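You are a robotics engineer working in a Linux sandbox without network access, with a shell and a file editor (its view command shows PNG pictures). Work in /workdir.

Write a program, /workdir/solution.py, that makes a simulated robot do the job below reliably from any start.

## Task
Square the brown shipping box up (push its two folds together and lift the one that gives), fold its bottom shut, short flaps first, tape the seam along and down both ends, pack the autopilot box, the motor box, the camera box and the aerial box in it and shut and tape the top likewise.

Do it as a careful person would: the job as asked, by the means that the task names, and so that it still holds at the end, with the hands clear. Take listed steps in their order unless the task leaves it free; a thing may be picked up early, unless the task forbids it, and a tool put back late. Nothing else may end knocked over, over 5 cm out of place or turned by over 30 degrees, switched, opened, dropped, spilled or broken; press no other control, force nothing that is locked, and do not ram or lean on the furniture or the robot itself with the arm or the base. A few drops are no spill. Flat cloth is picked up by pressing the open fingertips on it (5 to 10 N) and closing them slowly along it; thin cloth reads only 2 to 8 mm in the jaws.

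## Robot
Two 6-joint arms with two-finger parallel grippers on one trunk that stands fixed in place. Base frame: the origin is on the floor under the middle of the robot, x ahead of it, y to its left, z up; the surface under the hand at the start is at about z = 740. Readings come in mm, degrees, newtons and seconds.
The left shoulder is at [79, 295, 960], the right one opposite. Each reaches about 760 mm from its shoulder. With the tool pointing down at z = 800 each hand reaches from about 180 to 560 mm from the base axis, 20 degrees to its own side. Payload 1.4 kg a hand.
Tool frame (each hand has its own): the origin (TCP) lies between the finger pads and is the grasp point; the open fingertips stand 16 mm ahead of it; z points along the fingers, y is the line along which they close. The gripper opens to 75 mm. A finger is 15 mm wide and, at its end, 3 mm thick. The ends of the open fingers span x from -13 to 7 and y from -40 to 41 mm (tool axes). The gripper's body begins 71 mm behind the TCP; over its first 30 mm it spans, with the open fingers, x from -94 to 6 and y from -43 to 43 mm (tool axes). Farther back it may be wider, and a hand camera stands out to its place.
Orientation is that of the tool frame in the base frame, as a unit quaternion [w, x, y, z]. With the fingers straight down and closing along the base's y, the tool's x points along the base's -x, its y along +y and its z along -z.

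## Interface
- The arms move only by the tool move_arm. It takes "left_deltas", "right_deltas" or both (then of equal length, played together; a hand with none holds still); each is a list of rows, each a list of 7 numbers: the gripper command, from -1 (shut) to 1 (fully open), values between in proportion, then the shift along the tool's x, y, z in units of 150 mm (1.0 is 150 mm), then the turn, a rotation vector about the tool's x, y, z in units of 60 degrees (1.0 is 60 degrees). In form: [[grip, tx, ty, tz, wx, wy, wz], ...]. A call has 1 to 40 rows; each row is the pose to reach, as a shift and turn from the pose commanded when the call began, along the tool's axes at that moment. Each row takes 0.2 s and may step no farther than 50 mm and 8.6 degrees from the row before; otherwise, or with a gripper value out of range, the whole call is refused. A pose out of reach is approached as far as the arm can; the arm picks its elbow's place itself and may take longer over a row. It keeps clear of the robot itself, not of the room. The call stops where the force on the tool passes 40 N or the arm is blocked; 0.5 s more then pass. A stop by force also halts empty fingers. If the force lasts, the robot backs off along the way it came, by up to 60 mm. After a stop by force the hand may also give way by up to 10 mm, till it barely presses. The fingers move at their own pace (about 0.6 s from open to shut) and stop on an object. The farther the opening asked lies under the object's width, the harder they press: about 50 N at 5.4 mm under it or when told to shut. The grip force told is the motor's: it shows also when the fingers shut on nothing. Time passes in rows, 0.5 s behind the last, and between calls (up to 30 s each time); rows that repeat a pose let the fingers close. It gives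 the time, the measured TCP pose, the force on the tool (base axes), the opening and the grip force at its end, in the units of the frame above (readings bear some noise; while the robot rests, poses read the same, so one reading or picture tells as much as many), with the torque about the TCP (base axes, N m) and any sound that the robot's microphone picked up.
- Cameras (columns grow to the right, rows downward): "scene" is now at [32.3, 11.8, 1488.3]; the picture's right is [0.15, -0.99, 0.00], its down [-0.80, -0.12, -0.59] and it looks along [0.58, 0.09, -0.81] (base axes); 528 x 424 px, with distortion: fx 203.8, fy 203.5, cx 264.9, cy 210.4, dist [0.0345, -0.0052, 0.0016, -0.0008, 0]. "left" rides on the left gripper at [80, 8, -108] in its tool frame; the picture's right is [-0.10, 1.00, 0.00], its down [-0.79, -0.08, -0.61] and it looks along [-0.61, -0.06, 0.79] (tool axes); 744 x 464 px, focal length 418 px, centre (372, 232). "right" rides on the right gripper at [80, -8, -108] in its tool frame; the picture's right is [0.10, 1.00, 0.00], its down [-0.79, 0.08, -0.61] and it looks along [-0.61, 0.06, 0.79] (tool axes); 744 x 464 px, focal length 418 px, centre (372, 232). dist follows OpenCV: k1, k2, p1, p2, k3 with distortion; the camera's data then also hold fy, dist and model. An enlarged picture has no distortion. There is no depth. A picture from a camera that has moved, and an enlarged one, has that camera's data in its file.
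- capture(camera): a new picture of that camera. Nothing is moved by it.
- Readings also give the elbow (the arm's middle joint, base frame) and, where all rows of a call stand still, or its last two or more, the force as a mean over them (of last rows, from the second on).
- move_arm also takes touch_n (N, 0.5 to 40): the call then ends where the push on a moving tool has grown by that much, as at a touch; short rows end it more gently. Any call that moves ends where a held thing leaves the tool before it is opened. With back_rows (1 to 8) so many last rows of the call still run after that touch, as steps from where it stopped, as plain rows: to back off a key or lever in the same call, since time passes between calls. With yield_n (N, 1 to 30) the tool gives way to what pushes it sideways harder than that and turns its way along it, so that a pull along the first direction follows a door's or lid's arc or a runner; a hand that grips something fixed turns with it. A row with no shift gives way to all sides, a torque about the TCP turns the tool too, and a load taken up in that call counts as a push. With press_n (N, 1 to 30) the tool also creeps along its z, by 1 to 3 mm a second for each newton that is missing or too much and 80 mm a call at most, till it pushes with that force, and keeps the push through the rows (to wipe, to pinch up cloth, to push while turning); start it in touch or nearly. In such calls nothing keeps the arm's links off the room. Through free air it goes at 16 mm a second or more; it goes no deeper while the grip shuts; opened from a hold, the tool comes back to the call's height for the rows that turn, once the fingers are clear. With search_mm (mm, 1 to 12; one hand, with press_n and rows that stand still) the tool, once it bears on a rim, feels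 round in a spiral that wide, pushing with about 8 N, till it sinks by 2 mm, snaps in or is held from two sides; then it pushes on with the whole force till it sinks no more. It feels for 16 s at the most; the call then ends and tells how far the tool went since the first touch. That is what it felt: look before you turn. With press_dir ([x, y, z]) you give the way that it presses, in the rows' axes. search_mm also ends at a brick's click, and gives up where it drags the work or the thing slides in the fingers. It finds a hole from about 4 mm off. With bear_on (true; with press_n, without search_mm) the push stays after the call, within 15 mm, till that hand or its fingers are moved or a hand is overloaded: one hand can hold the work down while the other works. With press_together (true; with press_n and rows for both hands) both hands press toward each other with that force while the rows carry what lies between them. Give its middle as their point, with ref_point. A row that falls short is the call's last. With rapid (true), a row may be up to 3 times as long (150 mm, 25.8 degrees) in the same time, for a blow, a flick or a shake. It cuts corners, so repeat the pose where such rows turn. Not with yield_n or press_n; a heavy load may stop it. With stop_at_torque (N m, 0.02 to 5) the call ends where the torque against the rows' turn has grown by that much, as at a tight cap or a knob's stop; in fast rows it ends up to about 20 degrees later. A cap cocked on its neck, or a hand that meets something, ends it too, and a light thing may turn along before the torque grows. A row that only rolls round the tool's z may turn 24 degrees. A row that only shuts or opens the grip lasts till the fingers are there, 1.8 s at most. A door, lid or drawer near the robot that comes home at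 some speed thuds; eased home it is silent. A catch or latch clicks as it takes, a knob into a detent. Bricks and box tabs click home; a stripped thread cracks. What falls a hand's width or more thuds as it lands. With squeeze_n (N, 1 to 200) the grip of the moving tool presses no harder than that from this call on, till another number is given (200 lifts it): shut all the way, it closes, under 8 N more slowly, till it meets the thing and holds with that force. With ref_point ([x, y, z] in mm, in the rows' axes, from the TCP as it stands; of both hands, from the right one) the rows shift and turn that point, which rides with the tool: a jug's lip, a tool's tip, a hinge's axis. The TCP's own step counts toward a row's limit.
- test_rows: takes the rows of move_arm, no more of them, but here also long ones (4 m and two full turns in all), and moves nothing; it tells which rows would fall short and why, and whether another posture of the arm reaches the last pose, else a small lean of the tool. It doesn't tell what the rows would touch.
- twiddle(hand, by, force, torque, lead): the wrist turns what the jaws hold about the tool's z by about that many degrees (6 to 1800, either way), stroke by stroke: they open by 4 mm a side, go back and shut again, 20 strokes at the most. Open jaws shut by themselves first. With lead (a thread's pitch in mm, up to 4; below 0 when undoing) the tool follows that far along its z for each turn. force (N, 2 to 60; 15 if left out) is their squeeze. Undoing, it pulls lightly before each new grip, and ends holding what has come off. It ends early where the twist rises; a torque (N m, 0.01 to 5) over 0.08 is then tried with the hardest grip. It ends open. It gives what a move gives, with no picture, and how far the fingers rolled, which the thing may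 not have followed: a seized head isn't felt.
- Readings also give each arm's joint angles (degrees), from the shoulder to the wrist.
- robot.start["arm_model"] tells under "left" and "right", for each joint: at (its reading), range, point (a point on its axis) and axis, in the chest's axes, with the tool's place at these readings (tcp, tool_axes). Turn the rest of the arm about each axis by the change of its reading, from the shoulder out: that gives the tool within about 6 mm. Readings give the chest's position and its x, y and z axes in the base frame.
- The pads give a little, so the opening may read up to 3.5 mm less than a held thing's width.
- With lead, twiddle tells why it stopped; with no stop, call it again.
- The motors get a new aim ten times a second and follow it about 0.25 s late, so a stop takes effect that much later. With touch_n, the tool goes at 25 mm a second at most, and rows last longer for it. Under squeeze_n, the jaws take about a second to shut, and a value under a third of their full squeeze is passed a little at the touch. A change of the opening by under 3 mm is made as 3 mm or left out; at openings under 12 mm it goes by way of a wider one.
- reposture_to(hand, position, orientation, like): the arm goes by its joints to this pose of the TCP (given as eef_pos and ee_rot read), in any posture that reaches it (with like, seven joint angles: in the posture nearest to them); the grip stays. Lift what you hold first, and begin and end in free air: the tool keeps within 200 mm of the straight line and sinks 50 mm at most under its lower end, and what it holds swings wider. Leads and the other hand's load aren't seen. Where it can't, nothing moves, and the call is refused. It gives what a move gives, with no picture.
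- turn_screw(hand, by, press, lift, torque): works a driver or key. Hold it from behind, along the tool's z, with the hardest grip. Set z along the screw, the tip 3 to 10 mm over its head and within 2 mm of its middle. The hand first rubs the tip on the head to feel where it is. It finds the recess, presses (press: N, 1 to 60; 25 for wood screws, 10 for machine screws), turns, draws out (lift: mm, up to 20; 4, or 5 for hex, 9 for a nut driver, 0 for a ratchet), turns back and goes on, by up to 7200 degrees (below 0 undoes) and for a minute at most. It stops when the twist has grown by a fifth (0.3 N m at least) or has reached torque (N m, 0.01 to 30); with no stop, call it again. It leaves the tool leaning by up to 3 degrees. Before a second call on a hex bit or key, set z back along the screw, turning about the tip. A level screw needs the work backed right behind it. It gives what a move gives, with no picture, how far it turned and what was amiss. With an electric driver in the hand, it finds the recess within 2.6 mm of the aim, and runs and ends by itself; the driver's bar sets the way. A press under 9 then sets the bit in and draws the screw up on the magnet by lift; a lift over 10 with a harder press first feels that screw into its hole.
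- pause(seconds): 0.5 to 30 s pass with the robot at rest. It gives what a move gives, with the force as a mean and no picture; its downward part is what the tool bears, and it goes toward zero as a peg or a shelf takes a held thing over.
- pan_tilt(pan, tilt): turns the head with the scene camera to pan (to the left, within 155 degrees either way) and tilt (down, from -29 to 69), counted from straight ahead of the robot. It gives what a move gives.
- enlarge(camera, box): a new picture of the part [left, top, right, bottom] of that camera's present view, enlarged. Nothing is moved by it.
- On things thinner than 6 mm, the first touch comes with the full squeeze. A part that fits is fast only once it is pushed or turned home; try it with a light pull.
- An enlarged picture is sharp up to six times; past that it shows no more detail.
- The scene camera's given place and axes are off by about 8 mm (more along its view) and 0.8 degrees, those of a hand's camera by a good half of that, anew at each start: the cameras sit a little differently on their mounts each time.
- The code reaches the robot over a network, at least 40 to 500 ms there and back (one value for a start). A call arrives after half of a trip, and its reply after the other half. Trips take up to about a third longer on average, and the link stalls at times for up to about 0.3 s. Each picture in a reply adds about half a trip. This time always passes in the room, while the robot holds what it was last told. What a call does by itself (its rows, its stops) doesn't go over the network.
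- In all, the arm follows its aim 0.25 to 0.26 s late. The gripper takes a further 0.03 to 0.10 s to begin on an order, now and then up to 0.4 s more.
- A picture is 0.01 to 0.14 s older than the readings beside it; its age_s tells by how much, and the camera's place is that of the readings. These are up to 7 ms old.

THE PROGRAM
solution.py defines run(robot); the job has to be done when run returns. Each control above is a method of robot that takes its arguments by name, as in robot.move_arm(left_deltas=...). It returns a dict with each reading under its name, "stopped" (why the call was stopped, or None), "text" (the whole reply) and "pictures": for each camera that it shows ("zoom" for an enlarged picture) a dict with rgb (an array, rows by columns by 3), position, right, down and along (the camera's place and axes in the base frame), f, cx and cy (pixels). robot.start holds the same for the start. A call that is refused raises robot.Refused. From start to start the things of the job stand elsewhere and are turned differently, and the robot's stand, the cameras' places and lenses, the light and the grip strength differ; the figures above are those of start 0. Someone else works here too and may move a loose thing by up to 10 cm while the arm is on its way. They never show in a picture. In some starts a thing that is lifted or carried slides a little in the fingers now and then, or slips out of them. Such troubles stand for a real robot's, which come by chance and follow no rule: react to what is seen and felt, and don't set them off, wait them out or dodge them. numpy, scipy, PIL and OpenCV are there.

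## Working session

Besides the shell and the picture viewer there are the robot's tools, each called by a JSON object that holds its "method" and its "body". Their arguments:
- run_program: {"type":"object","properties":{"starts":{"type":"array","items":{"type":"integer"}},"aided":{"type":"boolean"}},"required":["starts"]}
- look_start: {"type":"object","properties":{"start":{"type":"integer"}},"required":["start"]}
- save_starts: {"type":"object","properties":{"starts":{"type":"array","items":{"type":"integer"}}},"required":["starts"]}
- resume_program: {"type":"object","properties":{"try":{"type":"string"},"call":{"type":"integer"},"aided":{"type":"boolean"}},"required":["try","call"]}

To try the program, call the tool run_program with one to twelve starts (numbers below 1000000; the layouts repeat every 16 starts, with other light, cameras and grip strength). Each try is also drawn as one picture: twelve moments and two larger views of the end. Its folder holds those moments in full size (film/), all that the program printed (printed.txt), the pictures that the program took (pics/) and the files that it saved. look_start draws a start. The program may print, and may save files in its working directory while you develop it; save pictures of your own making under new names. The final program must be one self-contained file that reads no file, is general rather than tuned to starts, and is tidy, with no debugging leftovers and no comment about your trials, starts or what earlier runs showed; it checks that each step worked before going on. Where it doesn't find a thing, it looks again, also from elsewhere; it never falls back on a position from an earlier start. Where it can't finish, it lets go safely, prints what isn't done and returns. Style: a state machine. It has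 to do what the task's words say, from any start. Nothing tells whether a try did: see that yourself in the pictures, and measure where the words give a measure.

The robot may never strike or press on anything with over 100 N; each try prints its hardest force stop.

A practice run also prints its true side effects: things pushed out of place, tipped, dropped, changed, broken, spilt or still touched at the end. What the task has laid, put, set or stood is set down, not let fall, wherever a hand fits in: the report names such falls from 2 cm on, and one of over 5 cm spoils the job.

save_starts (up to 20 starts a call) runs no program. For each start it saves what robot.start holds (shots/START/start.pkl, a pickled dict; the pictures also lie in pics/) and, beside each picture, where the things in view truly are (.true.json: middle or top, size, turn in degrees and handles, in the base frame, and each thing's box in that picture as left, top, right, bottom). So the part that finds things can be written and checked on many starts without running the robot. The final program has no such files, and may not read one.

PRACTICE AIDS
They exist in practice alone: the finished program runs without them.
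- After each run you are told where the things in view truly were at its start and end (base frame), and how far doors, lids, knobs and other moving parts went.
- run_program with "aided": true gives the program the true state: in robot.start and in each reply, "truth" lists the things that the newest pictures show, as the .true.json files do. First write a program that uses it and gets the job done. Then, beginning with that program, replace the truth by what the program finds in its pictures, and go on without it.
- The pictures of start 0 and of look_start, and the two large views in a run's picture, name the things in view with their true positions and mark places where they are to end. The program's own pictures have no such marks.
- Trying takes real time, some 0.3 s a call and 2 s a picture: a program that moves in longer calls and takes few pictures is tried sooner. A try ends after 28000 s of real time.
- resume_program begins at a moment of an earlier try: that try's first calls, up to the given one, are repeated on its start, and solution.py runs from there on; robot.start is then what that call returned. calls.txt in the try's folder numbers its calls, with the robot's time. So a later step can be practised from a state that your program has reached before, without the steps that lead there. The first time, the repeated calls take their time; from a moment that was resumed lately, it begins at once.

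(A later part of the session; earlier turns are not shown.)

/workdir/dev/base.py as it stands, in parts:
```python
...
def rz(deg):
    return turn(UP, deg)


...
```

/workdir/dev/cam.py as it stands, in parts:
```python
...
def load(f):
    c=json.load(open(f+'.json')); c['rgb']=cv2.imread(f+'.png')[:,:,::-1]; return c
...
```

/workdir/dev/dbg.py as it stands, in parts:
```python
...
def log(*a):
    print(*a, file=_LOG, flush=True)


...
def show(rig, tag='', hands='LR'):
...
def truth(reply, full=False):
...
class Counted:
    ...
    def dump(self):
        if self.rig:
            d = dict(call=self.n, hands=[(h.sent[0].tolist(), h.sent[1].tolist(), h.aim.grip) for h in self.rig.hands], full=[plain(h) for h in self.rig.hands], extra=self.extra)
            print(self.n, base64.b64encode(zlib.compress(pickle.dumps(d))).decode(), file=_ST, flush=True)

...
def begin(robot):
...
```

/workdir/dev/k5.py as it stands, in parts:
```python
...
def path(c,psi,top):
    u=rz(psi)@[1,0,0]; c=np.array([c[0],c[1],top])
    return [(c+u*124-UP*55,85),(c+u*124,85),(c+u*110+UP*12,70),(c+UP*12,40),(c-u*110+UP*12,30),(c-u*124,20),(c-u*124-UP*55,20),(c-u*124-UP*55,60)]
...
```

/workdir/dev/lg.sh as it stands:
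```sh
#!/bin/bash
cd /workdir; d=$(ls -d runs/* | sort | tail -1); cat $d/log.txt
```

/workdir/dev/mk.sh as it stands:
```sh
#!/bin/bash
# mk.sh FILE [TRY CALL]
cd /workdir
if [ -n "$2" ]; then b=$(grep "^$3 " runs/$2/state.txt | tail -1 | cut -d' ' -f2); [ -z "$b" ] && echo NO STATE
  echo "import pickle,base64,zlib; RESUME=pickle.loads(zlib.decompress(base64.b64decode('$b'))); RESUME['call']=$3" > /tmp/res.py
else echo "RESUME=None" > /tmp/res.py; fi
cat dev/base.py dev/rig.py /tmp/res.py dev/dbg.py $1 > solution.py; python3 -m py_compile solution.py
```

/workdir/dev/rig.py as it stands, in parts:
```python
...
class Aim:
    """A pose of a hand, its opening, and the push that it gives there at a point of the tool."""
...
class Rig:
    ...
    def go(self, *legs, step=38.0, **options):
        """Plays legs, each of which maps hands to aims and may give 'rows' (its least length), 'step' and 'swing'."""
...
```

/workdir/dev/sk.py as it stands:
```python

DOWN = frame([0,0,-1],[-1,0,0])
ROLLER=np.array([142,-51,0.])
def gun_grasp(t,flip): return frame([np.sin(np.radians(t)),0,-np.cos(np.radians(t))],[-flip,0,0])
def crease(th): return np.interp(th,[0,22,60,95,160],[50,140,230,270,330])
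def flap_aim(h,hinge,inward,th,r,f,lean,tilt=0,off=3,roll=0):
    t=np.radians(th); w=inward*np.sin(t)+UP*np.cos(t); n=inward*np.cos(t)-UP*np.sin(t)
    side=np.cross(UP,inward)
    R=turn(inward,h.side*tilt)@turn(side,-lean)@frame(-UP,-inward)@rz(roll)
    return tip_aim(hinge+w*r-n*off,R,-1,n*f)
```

```bash
cd /workdir; ls -la --time-style=full-iso dev/e20.py runs/050_start3 runs/050_start0 dev/fit1.py | cut -c30-120; cat dev/e4.py; cat dev/e7.py
```

```text
 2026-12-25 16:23:50.557474856 +0000 dev/e20.py
 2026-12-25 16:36:23.638324957 +0000 dev/fit1.py



4096 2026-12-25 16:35:22.357500141 +0000 .
4096 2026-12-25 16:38:05.633506108 +0000 ..
2326 1970-01-01 00:00:00.000000000 +0000 calls.txt
2620 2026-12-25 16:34:42.428449960 +0000 data.pkl
4096 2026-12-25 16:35:22.309500139 +0000 film
4775 1970-01-01 00:00:00.000000000 +0000 film.png
1718 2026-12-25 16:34:42.428449960 +0000 log.txt
4096 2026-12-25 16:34:42.416829810 +0000 pics
   0 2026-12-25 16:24:57.604080148 +0000 printed.txt
8354 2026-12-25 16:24:57.279254157 +0000 solution.py
8015 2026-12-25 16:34:41.463802497 +0000 state.txt



4096 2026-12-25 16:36:01.805501583 +0000 .
4096 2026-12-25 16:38:05.633506108 +0000 ..
2267 1970-01-01 00:00:00.000000000 +0000 calls.txt
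2620 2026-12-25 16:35:23.118649484 +0000 data.pkl
4096 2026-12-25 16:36:01.789501582 +0000 film
1105 1970-01-01 00:00:00.000000000 +0000 film.png
1710 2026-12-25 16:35:23.118649484 +0000 log.txt
4096 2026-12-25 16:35:23.107104975 +0000 pics
   0 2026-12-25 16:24:57.744173420 +0000 printed.txt
8354 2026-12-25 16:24:57.431235898 +0000 solution.py
5028 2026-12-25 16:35:21.888577098 +0000 state.txt

def run(robot):
    rig = Rig(robot); L, R = rig.hands
    robot.pan_tilt(pan=-15, tilt=58)
    def pic(tag):
        show(rig,tag); return truth(robot.enlarge(camera='scene', box=[145, 110, 385, 300]))
    T = truth(robot.start)
    B = rz(T['B']['yaw']); A = np.array(T['B']['centre'][:2]+[740.]) - B@[110,0,0]
    v=-4; tl=33; tr=-3; hr=2
    D = B@frame([0,0,-1],[0,-1,0])
    RL = B@ry(-tl)@B.T@D; RR = B@ry(tr)@B.T@D
    dz = {L:0, R:0}
    def l(p, F=(0,0,0), RL=RL): return loaded('left', A+B@p-RL@TIP+UP*dz[L], RL, (B@np.array(F,float),TIP)) + (-1,)
    def r(p, F=(0,0,0), RR=RR): return loaded('right', A+B@p-RR@TIP+UP*dz[R], RR, (B@np.array(F,float),TIP)) + (-1,)
    def two(u,z,f,fu=0): return {L:l([30+u,u*.4,z],[fu,0,-f]), R:r([290+u,u*.4,z],[fu,0,-f],D)}
    rig.go(two(0,50,0),{**two(0,5,0),'step':15},{**two(0,5,5),'rows':2},{**two(70,5,5,2),'step':15},{**two(70,5,0),'rows':2},two(70,60,0))
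    T = pic('dragged')
    B = rz(T['B']['yaw']); A = np.array(T['B']['centre'][:2]+[740.]) - B@[110,0,0]
    rig.go({L: l([-10,v,50]), R: r([388,v,50])}, {L: l([-10,v,15]), R: r([388,v,15])}, {L: l([-10,v,-3],[0,0,-6]), R: r([388,v,-3],[0,0,-5]), 'step':8})
    for h in (L,R): dz[h] = np.clip((h.pos+h.rot@TIP)[2]-740,-8,8)
    a = (B.T@(L.pos+L.rot@TIP-A))[0]
    def leg(f, h):
        return {L: l([a,v,0],[.7*f,0,-6-0.3*f]), R: r([a+376,v,h], [-f,0,0]), 'step':12}
    rig.go({R: r([388,v,hr+4])}, {R: r([a+376,v,hr+2], [-2,0,0]), 'step':8}, leg(4,hr+1), leg(8,hr))
    rig.go(leg(12,hr+14), leg(20,hr+14), leg(26,hr+14), {**leg(26,hr+16),'rows':3}); pic('open')
    def arc(th, f, left=True):
        w = np.array([np.cos(np.radians(th)),0,np.sin(np.radians(th))]); n = np.array([-w[2],0,w[0]]); b=np.array([a+223,v,0])
        if th<=90: tip = b+150*w+[4,0,-np.interp(th,[10,90],[4,18])]; F=np.array([-f,0,0])
        else: tip = b+130*w-4*n; F=f*n
        d = {R: r(tip,F,B@ry(np.interp(th,[30,100],[-3,10]))@B.T@D), 'step':15}
        if left: d[L]=l([a,v,0],[.7*f,0,-min(6,f)-0.3*f])
        return d
    rig.go(arc(20,12),arc(35,8),arc(55,5),arc(75,3),arc(90,2)); pic('90')
    rig.go(arc(75,0),arc(60,0),arc(40,0),arc(25,0),{L:l([a-15,v,120])}); T=pic('rest')
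    RP = rz(-25)@ry(-33)@frame([0,0,-1],[0,1,0])
    a = (B.T@(np.array(T['B']['centre'])-A))[0]-113; v0=(B.T@(np.array(T['B']['centre'])-A))[1]
    rig.go({L:l([a+20,v0-150,110],RL=RP),'swing':1},{L:l([a+90,v0-145,50],RL=RP)},{L:l([a+100,v0-112,15],RL=RP),'step':20},{L:l([a+100,v0-112,2],[0,0,-10],RP),'step':10}); pic('pin')
    for mx,hold in ((100,1),(100,25),(120,1),(140,1),(160,1)):
        rig.go(*[arc(th,2,False) for th in range(40,mx+1,20)],{R:(),'rows':hold}); pic('over')
        rig.go(*[arc(th,0,False) for th in range(mx-20,19,-20)]); pic('rest')

DOWN = frame([0,0,-1],[-1,0,0])
def run(robot):
    robot, rig = begin(robot); L, R = rig.hands
    def pic(tag):
        show(rig,tag); T=truth(robot.enlarge(camera='scene', box=[160, 110, 360, 270])); return T
    def hold(h,x,y,phi,rel,g,up=0,back=0):
        G=ry(phi); z=740+127*np.sin(np.radians(phi))+77*np.cos(np.radians(phi))+up
        Rr=G@ry(rel-90)@DOWN
        return np.array([x,y,z])+G@[-102,SIDE[h.name]*111,2]-back*Rr[:,2],Rr,g
    def both(*a,**k): return {h:hold(h,*a,**k) for h in (L,R)}
    x,y=455,-103
    def enter(h,gx,yaw,inn=25,up=0):
        s=SIDE[h.name]; Rr=rz(-s*yaw)@ry(-60)@DOWN
        return np.array([x+gx,y+s*(111-inn),740+72+up])-Rr@[0,-s*28,16],Rr,.5
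    def two(*a,**k): return {h:enter(h,*a,**k) for h in (L,R)}
    rig.go({**two(-140,40,-45,15)},two(-140,40,22)); pic('near')
    rig.go({**two(-110,25,25),'step':15},{**both(x,y,0,30,.5),'step':15}); pic('in')
    rig.go({**both(x,y,0,30,-1),'rows':4}); pic('shut')
    rig.go(both(450,-90,15,30,-1,up=3),both(435,-70,30,30,-1,up=3),both(420,-50,45,30,-1,up=3)); pic('45')
    for h in (L,R):
        rig.go({h:hold(h,420,-50,45,30,-.6,up=3),'rows':3},{h:hold(h,420,-50,45,-15,-.6,up=3)},{h:hold(h,420,-50,45,-15,-1,up=3),'rows':3}); pic('regrasp')
    rig.go(both(410,-40,60,-15,-1,up=15),both(400,-30,75,-15,-1,up=15),both(400,-30,90,-15,-1,up=15)); pic('90')
    rig.go({**both(400,-30,90,-15,-1,up=-3),'step':8}); pic('down')
    rig.go({**both(400,-30,90,-15,-.2,up=-3),'rows':3},both(400,-30,90,-15,-.2,back=55)); pic('free')
    robot.dump()
```

```bash
cd /workdir; stat -c '%y %n' runs/050_start3/pics/*.png | cut -c12-19,36- | sed -n '1,8p;45,50p'; grep -n capture runs/050_start3/calls.txt | sed -n '1,6p'; stat -c '%y %n' runs/051_start3/{solution.py,log.txt,film} runs/051_start3/pics/*.png | cut -c12-19,36-; stat -c '%y %n' runs/0{29,35,44}_start3/{solution.py,log.txt,film} | cut -c12-19,36-; tail -1 runs/029_start3/calls.txt; grep -c enlarge runs/029_start3/calls.txt
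```

```text
00:00:00 runs/050_start3/pics/000_left.png
00:00:00 runs/050_start3/pics/000_right.png
00:00:00 runs/050_start3/pics/000_scene.png
00:00:00 runs/050_start3/pics/002_scene.png
00:00:00 runs/050_start3/pics/014_scene.png
00:00:00 runs/050_start3/pics/039_scene.png
00:00:00 runs/050_start3/pics/041_scene.png
00:00:00 runs/050_start3/pics/043_scene.png
00:00:00 runs/050_start3/pics/122_scene.png
00:00:00 runs/050_start3/pics/124_scene.png
00:00:00 runs/050_start3/pics/126_scene.png
00:00:00 runs/050_start3/pics/128_scene.png
00:00:00 runs/050_start3/pics/130_scene.png
00:00:00 runs/050_start3/pics/132_scene.png
2:2 2.3 s capture
11:11 24.1 s capture
30:30 58.0 s capture
32:32 62.5 s capture
34:34 65.7 s capture
36:36 68.0 s capture
16:38:05 runs/051_start3/solution.py
16:41:59 runs/051_start3/log.txt
16:42:43 runs/051_start3/film
00:00:00 runs/051_start3/pics/172_zoom.png
00:00:00 runs/051_start3/pics/212_zoom.png
00:00:00 runs/051_start3/pics/220_zoom.png
00:00:00 runs/051_start3/pics/228_zoom.png
00:00:00 runs/051_start3/pics/230_zoom.png
00:00:00 runs/051_start3/pics/233_zoom.png
15:09:01 runs/029_start3/solution.py
15:10:14 runs/029_start3/log.txt
15:10:26 runs/029_start3/film
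15:25:44 runs/035_start3/solution.py
15:26:12 runs/035_start3/log.txt
15:26:18 runs/035_start3/film
15:58:41 runs/044_start3/solution.py
16:00:00 runs/044_start3/log.txt
16:00:26 runs/044_start3/film
34 90.9 s enlarge
15
```

```bash
cd /workdir; cat > dev/e22.py <<'E'
def run(robot):
    robot, rig = begin(robot); L, R = rig.hands
    def pic(tag):
        show(rig,tag); T=truth(robot.enlarge(camera='scene', box=[190, 130, 310, 226])); return T
    c=np.array([443.5,-41,913.]); B=rz(7)
    def short(th,r=58,f=None,off=3):
        return {h:flap_aim(h,c+B@[5,h.side*108,0],B@[0,-h.side,0],th,r,np.interp(th,[0,22,60,95,160],[50,140,210,220,240])/r if f is None else f,np.interp(th,[0,90,135,160],[50,33,20,14]),15,off) for h in (L,R)}
    rig.go({h:Aim(h.aim.p+[-20,h.side*60,20],grip=-1) for h in (L,R)},{**short(0,60,0,50),'swing':1},short(0,58,0,15))
    rig.go(*[{**short(th),'step':12} for th in (22,45,68,90,105,120)]); pic('120')
    for hold in (3,10,30,30):
        robot.pause(seconds=hold); pic('held %d'%hold)
        rig.go(short(100,f=2),short(70,f=0),short(40,f=0)); pic('rest')
        if hold==30: robot.pause(seconds=30); pic('rest later')
        rig.go(*[{**short(th),'step':15} for th in (90,105,120)])
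    robot.dump()
E
dev/mk.sh "dev/sk.py dev/e22.py" 035_start3 57; python3 dev/fake.py; cat runs/051_start3/pics/233_zoom.json; python3 -c "
import cv2;print(cv2.imread('runs/051_start3/pics/233_zoom.png').shape)"
```

```text
dry ok
{"position": [25.8, -19.3, 1483.2], "right": [-0.2582, -0.9661, -0.0001], "down": [-0.8184, 0.2188, -0.5314], "along": [0.5134, -0.1371, -0.8471], "f": 870.3, "cx": 328.9, "cy": 311.1, "age_s": 0.08}(425, 528, 3)
```

{"method": "resume_program", "body": {"try": "035_start3", "call": 57, "aided": true}}

```text
start 3: the program ran to its end; ended at 292 s after 27 calls; force stops 0; side effects: spares carton left bottom is still touched; spares carton right bottom is still touched; picture: runs/052_start3/film.png
truly, at the start (base frame, mm): brown shipping box middle [433.0, -64.0, 742.0], turned -90.0 degrees; autopilot box middle [334.0, 151.0, 755.0], turned 113.0 degrees; brown shipping box inside top [389.0, -64.0, 818.0], turned -90.0 degrees; motor box middle [576.0, 230.0, 760.0], turned 79.0 degrees; camera box middle [478.0, 144.0, 757.0], turned 5.0 degrees; aerial box middle [615.0, 132.0, 755.0], turned -86.0 degrees; brown shipping box front bottom flap middle [344.0, -64.0, 742.0], turned to 0.0 degrees (shut 90.0, open 0.0); brown shipping box left bottom flap middle [348.0, -29.0, 748.0], turned to 0.0 degrees (shut 90.0, open 0.0); brown shipping box back bottom flap middle [344.0, -214.0, 751.0], turned to 0.0 degrees (shut 90.0, open 0.0); brown shipping box left wall middle [433.0, -29.0, 748.0], turned to 2.0 degrees (shut 90.0, open 0.0); brown shipping box back wall middle [433.0, -214.0, 751.0], turned to 178.0 degrees (shut 90.0, open 0.0); brown shipping box left top flap middle [518.0, -29.0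, 748.0], turned to 0.0 degrees (shut 90.0, open 0.0); brown shipping box front top flap middle [522.0, -64.0, 742.0], turned to 0.0 degrees (shut 90.0, open 0.0); brown shipping box back top flap middle [522.0, -214.0, 751.0], turned to 0.0 degrees (shut 90.0, open 0.0)
truly, at the end (base frame, mm): brown shipping box middle [368.0, -47.0, 866.0], turned -83.0 degrees; autopilot box middle [334.0, 151.0, 755.0], turned 113.0 degrees; brown shipping box inside top [444.0, -38.0, 911.0], turned -83.0 degrees; motor box middle [576.0, 230.0, 760.0], turned 79.0 degrees; camera box middle [478.0, 144.0, 757.0], turned 5.0 degrees; aerial box middle [615.0, 132.0, 755.0], turned -86.0 degrees; brown shipping box left bottom flap middle [434.0, 44.0, 885.0], turned to 138.4 degrees (shut 90.0, open 0.0); brown shipping box right bottom flap middle [455.0, -121.0, 892.0], turned to 123.5 degrees (shut 90.0, open 0.0); brown shipping box left wall middle [432.0, 70.0, 866.0], turned to 87.4 degrees (shut 90.0, open 0.0); brown shipping box right wall middle [457.0, -153.0, 866.0], turned to 87.4 degrees (shut 90.0, open 0.0); brown shipping box back wall middle [521.0, -36.0, 866.0], turned to 92.6 degrees (shut 90.0, open 0.0); brown shipping box front bottom flap middle [367.0, -47.0, 955.0], turned to -1.5 degrees (shut 90.0, open 0.0); brown shipping box left top flap middle [432.0, 70.0, 782.0], turned to -0.0 degrees (shut 90.0, open 0.0); brown shipping box back bottom flap middle [522.0, -36.0, 955.0], turned to -0.8 degrees (shut 90.0, open 0.0); brown shipping box right top flap middle [457.0, -153.0, 782.0], turned to 0.0 degrees (shut 90.0, open 0.0); brown shipping box front top flap middle [368.0, -47.0, 778.0], turned to 0.7 degrees (shut 90.0, open 0.0)
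truly, parts that move: brown shipping box front bottom flap turns from 90 (shut) to 0 (open) degrees: 0 at the start, -1.5 to 0.1 on the way, -1.5 at the end; brown shipping box left bottom flap turns from 90 (shut) to 0 (open) degrees: 0 at the start, -2.3 to 138.4 on the way, 138.4 at the end; brown shipping box back bottom flap turns from 90 (shut) to 0 (open) degrees: 0 at the start, -0.8 to 0.2 on the way, -0.8 at the end; brown shipping box left wall turns from 90 (shut) to 0 (open) degrees: 2 at the start, 2 to 135 on the way, 87.4 at the end; brown shipping box back wall turns from 90 (shut) to 0 (open) degrees: 178 at the start, 45 to 178 on the way, 92.6 at the end; brown shipping box left top flap turns from 90 (shut) to 0 (open) degrees: 0 at the start, 0 to 0 on the way, -0 at the end; brown shipping box front top flap turns from 90 (shut) to 0 (open) degrees: 0 at the start, 0 to 13.2 on the way, 0.7 at the end; brown shipping box back top flap turns from 90 (shut) to 0 (open) degrees: 0 at the start, 0 to 0 on the way, -0 at the end
```

```bash
cd /workdir; dev/lg.sh | cut -c1-200
```

```text
120 t=135 | L [437 19 880] e[-5 4 -7] b[0 0 0 0 0 0] F[-3 1 2] w0 | R [454 -100 882] e[-1 -4 -4] b[0 0 0 0 0 0] F[0 2 4] w0
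   B[368.0, -48.0, 866.0] y-83.0 t90; back wall=92.6 back_b=-0.8 front_b=-1.5 front_t=0.6 left wall=87.4 left_b=133.3 right wall=87.4 right_b=119.4 
held 3 t=135 | L [437 19 880] e[-5 4 -7] b[0 0 0 0 0 0] F[-3 1 2] w0 | R [454 -100 882] e[-1 -4 -4] b[0 0 0 0 0 0] F[0 2 4] w0
   B[368.0, -48.0, 866.0] y-83.0 t90; back wall=92.6 back_b=-0.8 front_b=-1.5 front_t=0.6 left wall=87.4 left_b=133.7 right wall=87.4 right_b=119.8 
rest t=141 | L [440 33 960] e[1 1 1] b[0 0 0 0 0 0] F[3 -2 0] w0 | R [457 -114 959] e[-1 -1 0] b[0 0 0 0 0 0] F[4 0 1] w0
   B[368.0, -48.0, 866.0] y-83.0 t90; back wall=92.6 back_b=-0.8 front_b=-1.5 front_t=0.6 left wall=87.4 left_b=78.0 right wall=87.4 right_b=69.6 
held 10 t=144 | L [435 21 877] e[-7 6 -10] b[0 0 0 0 0 0] F[-4 2 0] w0 | R [451 -103 880] e[-5 -7 -7] b[0 0 0 0 0 0] F[-1 0 2] w0
   B[368.0, -47.0, 866.0] y-83.0 t90; back wall=92.6 back_b=-0.8 front_b=-1.5 front_t=0.6 left wall=87.4 left_b=136.6 right wall=87.4 right_b=123.1 
rest t=156 | L [441 33 959] e[1 1 -1] b[0 0 0 0 0 0] F[-2 -1 -1] w0 | R [459 -114 958] e[1 -1 -1] b[0 0 0 0 0 0] F[-4 1 -2] w0
   B[368.0, -47.0, 866.0] y-83.0 t90; back wall=92.6 back_b=-0.8 front_b=-1.5 front_t=0.6 left wall=87.4 left_b=82.6 right wall=87.4 right_b=74.0 
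held 30 t=159 | L [434 22 877] e[-8 6 -10] b[0 0 0 0 0 0] F[-4 1 2] w0 | R [452 -103 880] e[-3 -7 -6] b[0 0 0 0 0 0] F[-1 0 3] w0
   B[368.0, -47.0, 866.0] y-83.0 t90; back wall=92.5 back_b=-0.8 front_b=-1.4 front_t=0.7 left wall=87.5 left_b=137.9 right wall=87.5 right_b=124.2 
rest t=192 | L [442 32 960] e[2 0 1] b[0 0 0 0 0 0] F[3 -2 1] w0 | R [459 -115 958] e[2 -2 -1] b[0 0 0 0 0 0] F[-2 1 -1] w0
   B[368.0, -47.0, 866.0] y-83.0 t90; back wall=92.6 back_b=-0.8 front_b=-1.4 front_t=0.7 left wall=87.4 left_b=83.5 right wall=87.4 right_b=74.8 
rest later t=192 | L [442 32 960] e[2 0 1] b[0 0 0 0 0 0] F[3 -2 1] w0 | R [459 -115 958] e[2 -2 -1] b[0 0 0 0 0 0] F[-2 1 -1] w0
   B[368.0, -47.0, 866.0] y-83.0 t90; back wall=92.6 back_b=-0.8 front_b=-1.4 front_t=0.7 left wall=87.4 left_b=83.5 right wall=87.4 right_b=74.8 
held 30 t=225 | L [435 22 878] e[-7 6 -9] b[0 0 0 0 0 0] F[1 -1 1] w0 | R [451 -103 880] e[-5 -7 -7] b[0 0 0 0 0 0] F[1 2 3] w0
   B[368.0, -47.0, 866.0] y-83.0 t90; back wall=92.6 back_b=-0.8 front_b=-1.5 front_t=0.7 left wall=87.4 left_b=136.4 right wall=87.4 right_b=123.7 
rest t=258 | L [439 34 960] e[-1 2 0] b[0 0 0 0 0 0] F[4 -2 1] w0 | R [458 -115 957] e[1 -2 -2] b[0 0 0 0 0 0] F[-1 0 -3] w0
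   B[368.0, -47.0, 866.0] y-83.0 t90; back wall=92.6 back_b=-0.8 front_b=-1.5 front_t=0.7 left wall=87.4 left_b=83.5 right wall=87.4 right_b=74.8 
rest later t=258 | L [439 34 960] e[-1 2 0] b[0 0 0 0 0 0] F[4 -2 1] w0 | R [458 -115 957] e[1 -2 -2] b[0 0 0 0 0 0] F[-1 0 -3] w0
   B[368.0, -47.0, 866.0] y-83.0 t90; back wall=92.6 back_b=-0.8 front_b=-1.5 front_t=0.7 left wall=87.4 left_b=83.5 right wall=87.4 right_b=74.8 
```

```bash
cd /workdir
python3 - <<'E'
import cv2,numpy as np
a=cv2.imread('shots/4/pics/000_scene.png')[60:270,140:400]; a=cv2.resize(a,None,fx=2.6,fy=2.6,interpolation=cv2.INTER_CUBIC)
b=cv2.imread('shots/4/pics/000_left.png'); b=cv2.resize(b,(int(744*546/464),546))
im=np.hstack([a,b]); cv2.imwrite('mont.png',(255*(im/255.)**.6).astype(np.uint8))
E
```

```text
(no output)
```

View /workdir/mont.png

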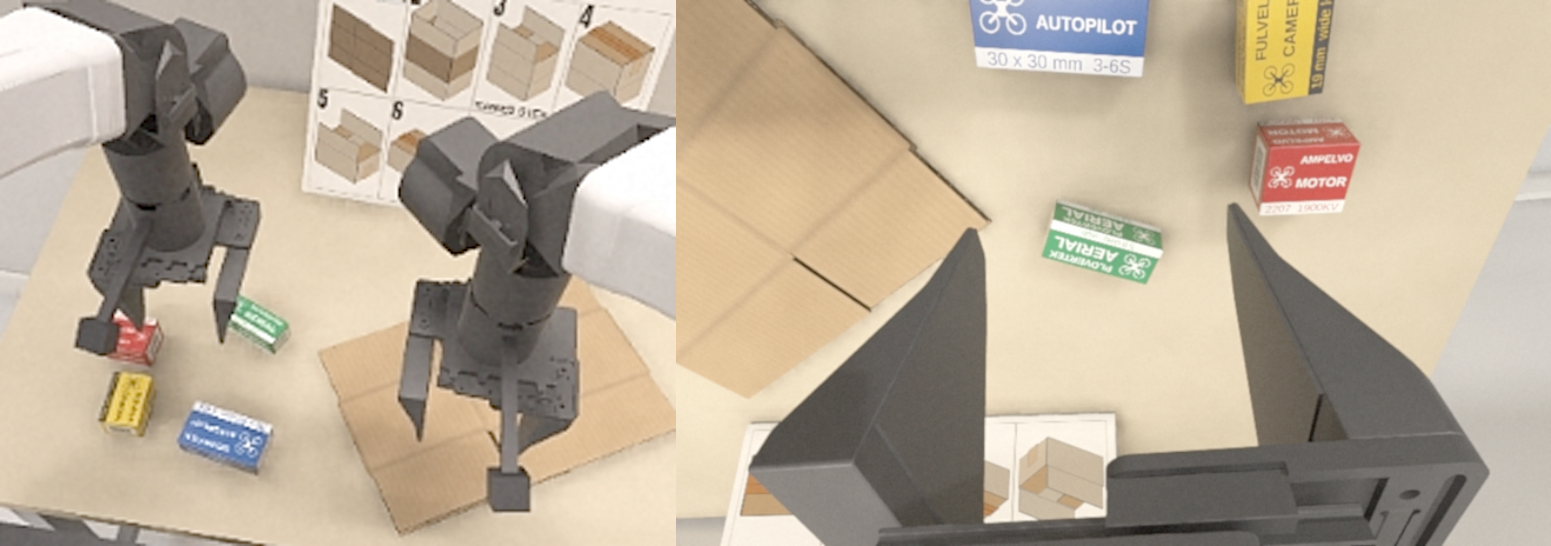

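```bash
cd /workdir
cat > dev/col.py <<'E'
import json,sys,glob,numpy as np,cv2
sys.path.insert(0,'dev'); from cam import *
np.set_printoptions(precision=2,suppress=True,linewidth=200)
def proj(c,P):
    d=np.array(P,float)-c['position']; n=np.array([[d@c['right'],d@c['down'],d@c['along']]])
    K=np.array([[c['f'],0,c['cx']],[0,c.get('fy',c['f']),c['cy']],[0,0,1]])
    return cv2.projectPoints(n,np.zeros(3),np.zeros(3),K,np.array(c.get('dist',[0]*5),float))[0].ravel()
def ch(rgb):
    l=np.log(np.array(rgb,float)+6); return np.stack([l[...,0]-l[...,1],l[...,1]-l[...,2],l.mean(-1)],-1)
out=[]
for n in range(16):
    c=load(f'shots/{n}/pics/000_scene'); t=top(c,742,250,700,-450,330,1.0)
    k=ch(cv2.GaussianBlur(t,(0,0),1.5)).reshape(-1,3)
    m=(k[:,2]>4.3)&(k[:,1]>.12)&(k[:,1]<.7)&(k[:,0]>0)&(k[:,0]<.45)
    crit=(cv2.TERM_CRITERIA_EPS+cv2.TERM_CRITERIA_MAX_ITER,30,1e-3)
    _,lab,cen=cv2.kmeans(k[m][:,:2].astype(np.float32),2,None,crit,3,cv2.KMEANS_PP_CENTERS)
    o=np.argsort(cen[:,0]); tb=np.median(k[m][lab.ravel()==o[0]],0); cb=np.median(k[m][lab.ravel()==o[1]],0)
    print(n,'table',tb,'card-table',cb-tb)
for f,pts in (('runs/051_start3/pics/233_zoom',dict(table=(450,300),shadow=(385,255),top=(140,270),tape=(225,220),near=(170,375),side=(305,290),leaf=(150,70),leafpic=(190,65),grip=(90,110),green=(50,240),yellow=(45,340))),('runs/051_start3/pics/220_zoom',dict(handle=(125,100),strip=(235,250),arm=(440,130)))):
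    c=load(f); k=ch(cv2.GaussianBlur(np.ascontiguousarray(c['rgb']),(0,0),1.5))
    if 'table' in pts: t0=k[300,450]
    for n,(x,y) in pts.items(): print(n,k[y,x]-t0,end='; ')
E
python3 dev/col.py
```

```text
0 table [0.11 0.23 5.01] card-table [ 0.13  0.15 -0.21]
1 table [0.07 0.17 4.84] card-table [ 0.13  0.14 -0.27]
2 table [0.1  0.18 5.1 ] card-table [ 0.12  0.15 -0.25]
3 table [0.09 0.18 5.22] card-table [ 0.12  0.15 -0.24]
4 table [0.13 0.21 5.25] card-table [ 0.12  0.15 -0.23]
5 table [0.09 0.18 4.93] card-table [ 0.13  0.14 -0.28]
6 table [0.1  0.2  4.88] card-table [ 0.13  0.14 -0.25]
7 table [0.06 0.16 5.23] card-table [ 0.13  0.15 -0.28]
8 table [0.12 0.21 5.19] card-table [ 0.12  0.15 -0.21]
9 table [0.05 0.15 4.97] card-table [ 0.12  0.15 -0.27]
10 table [0.08 0.18 5.04] card-table [ 0.13  0.15 -0.29]
11 table [0.1  0.23 4.93] card-table [ 0.13  0.14 -0.26]
12 table [0.06 0.18 5.03] card-table [ 0.12  0.15 -0.21]
13 table [0.09 0.19 5.04] card-table [ 0.12  0.14 -0.21]
14 table [0.07 0.16 5.21] card-table [ 0.12  0.15 -0.21]
15 table [0.13 0.23 4.98] card-table [ 0.12  0.14 -0.16]
table [0. 0. 0.]; shadow [-0.   -0.    0.01]; top [ 0.13  0.18 -0.26]; tape [ 0.28  0.7  -0.45]; near [ 0.17  0.17 -0.79]; side [ 0.08  0.14 -0.12]; leaf [-0.03 -0.09 -0.05]; leafpic [ 0.2   0.27 -0.59]; grip [-0.02 -0.11 -1.46]; green [-0.13 -0.04 -1.22]; yellow [ 0.08  1.01 -0.45]; handle [ 0.54 -0.08 -0.31]; strip [ 0.33  0.42 -0.92]; arm [-0.03 -0.15 -1.57]; 
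```

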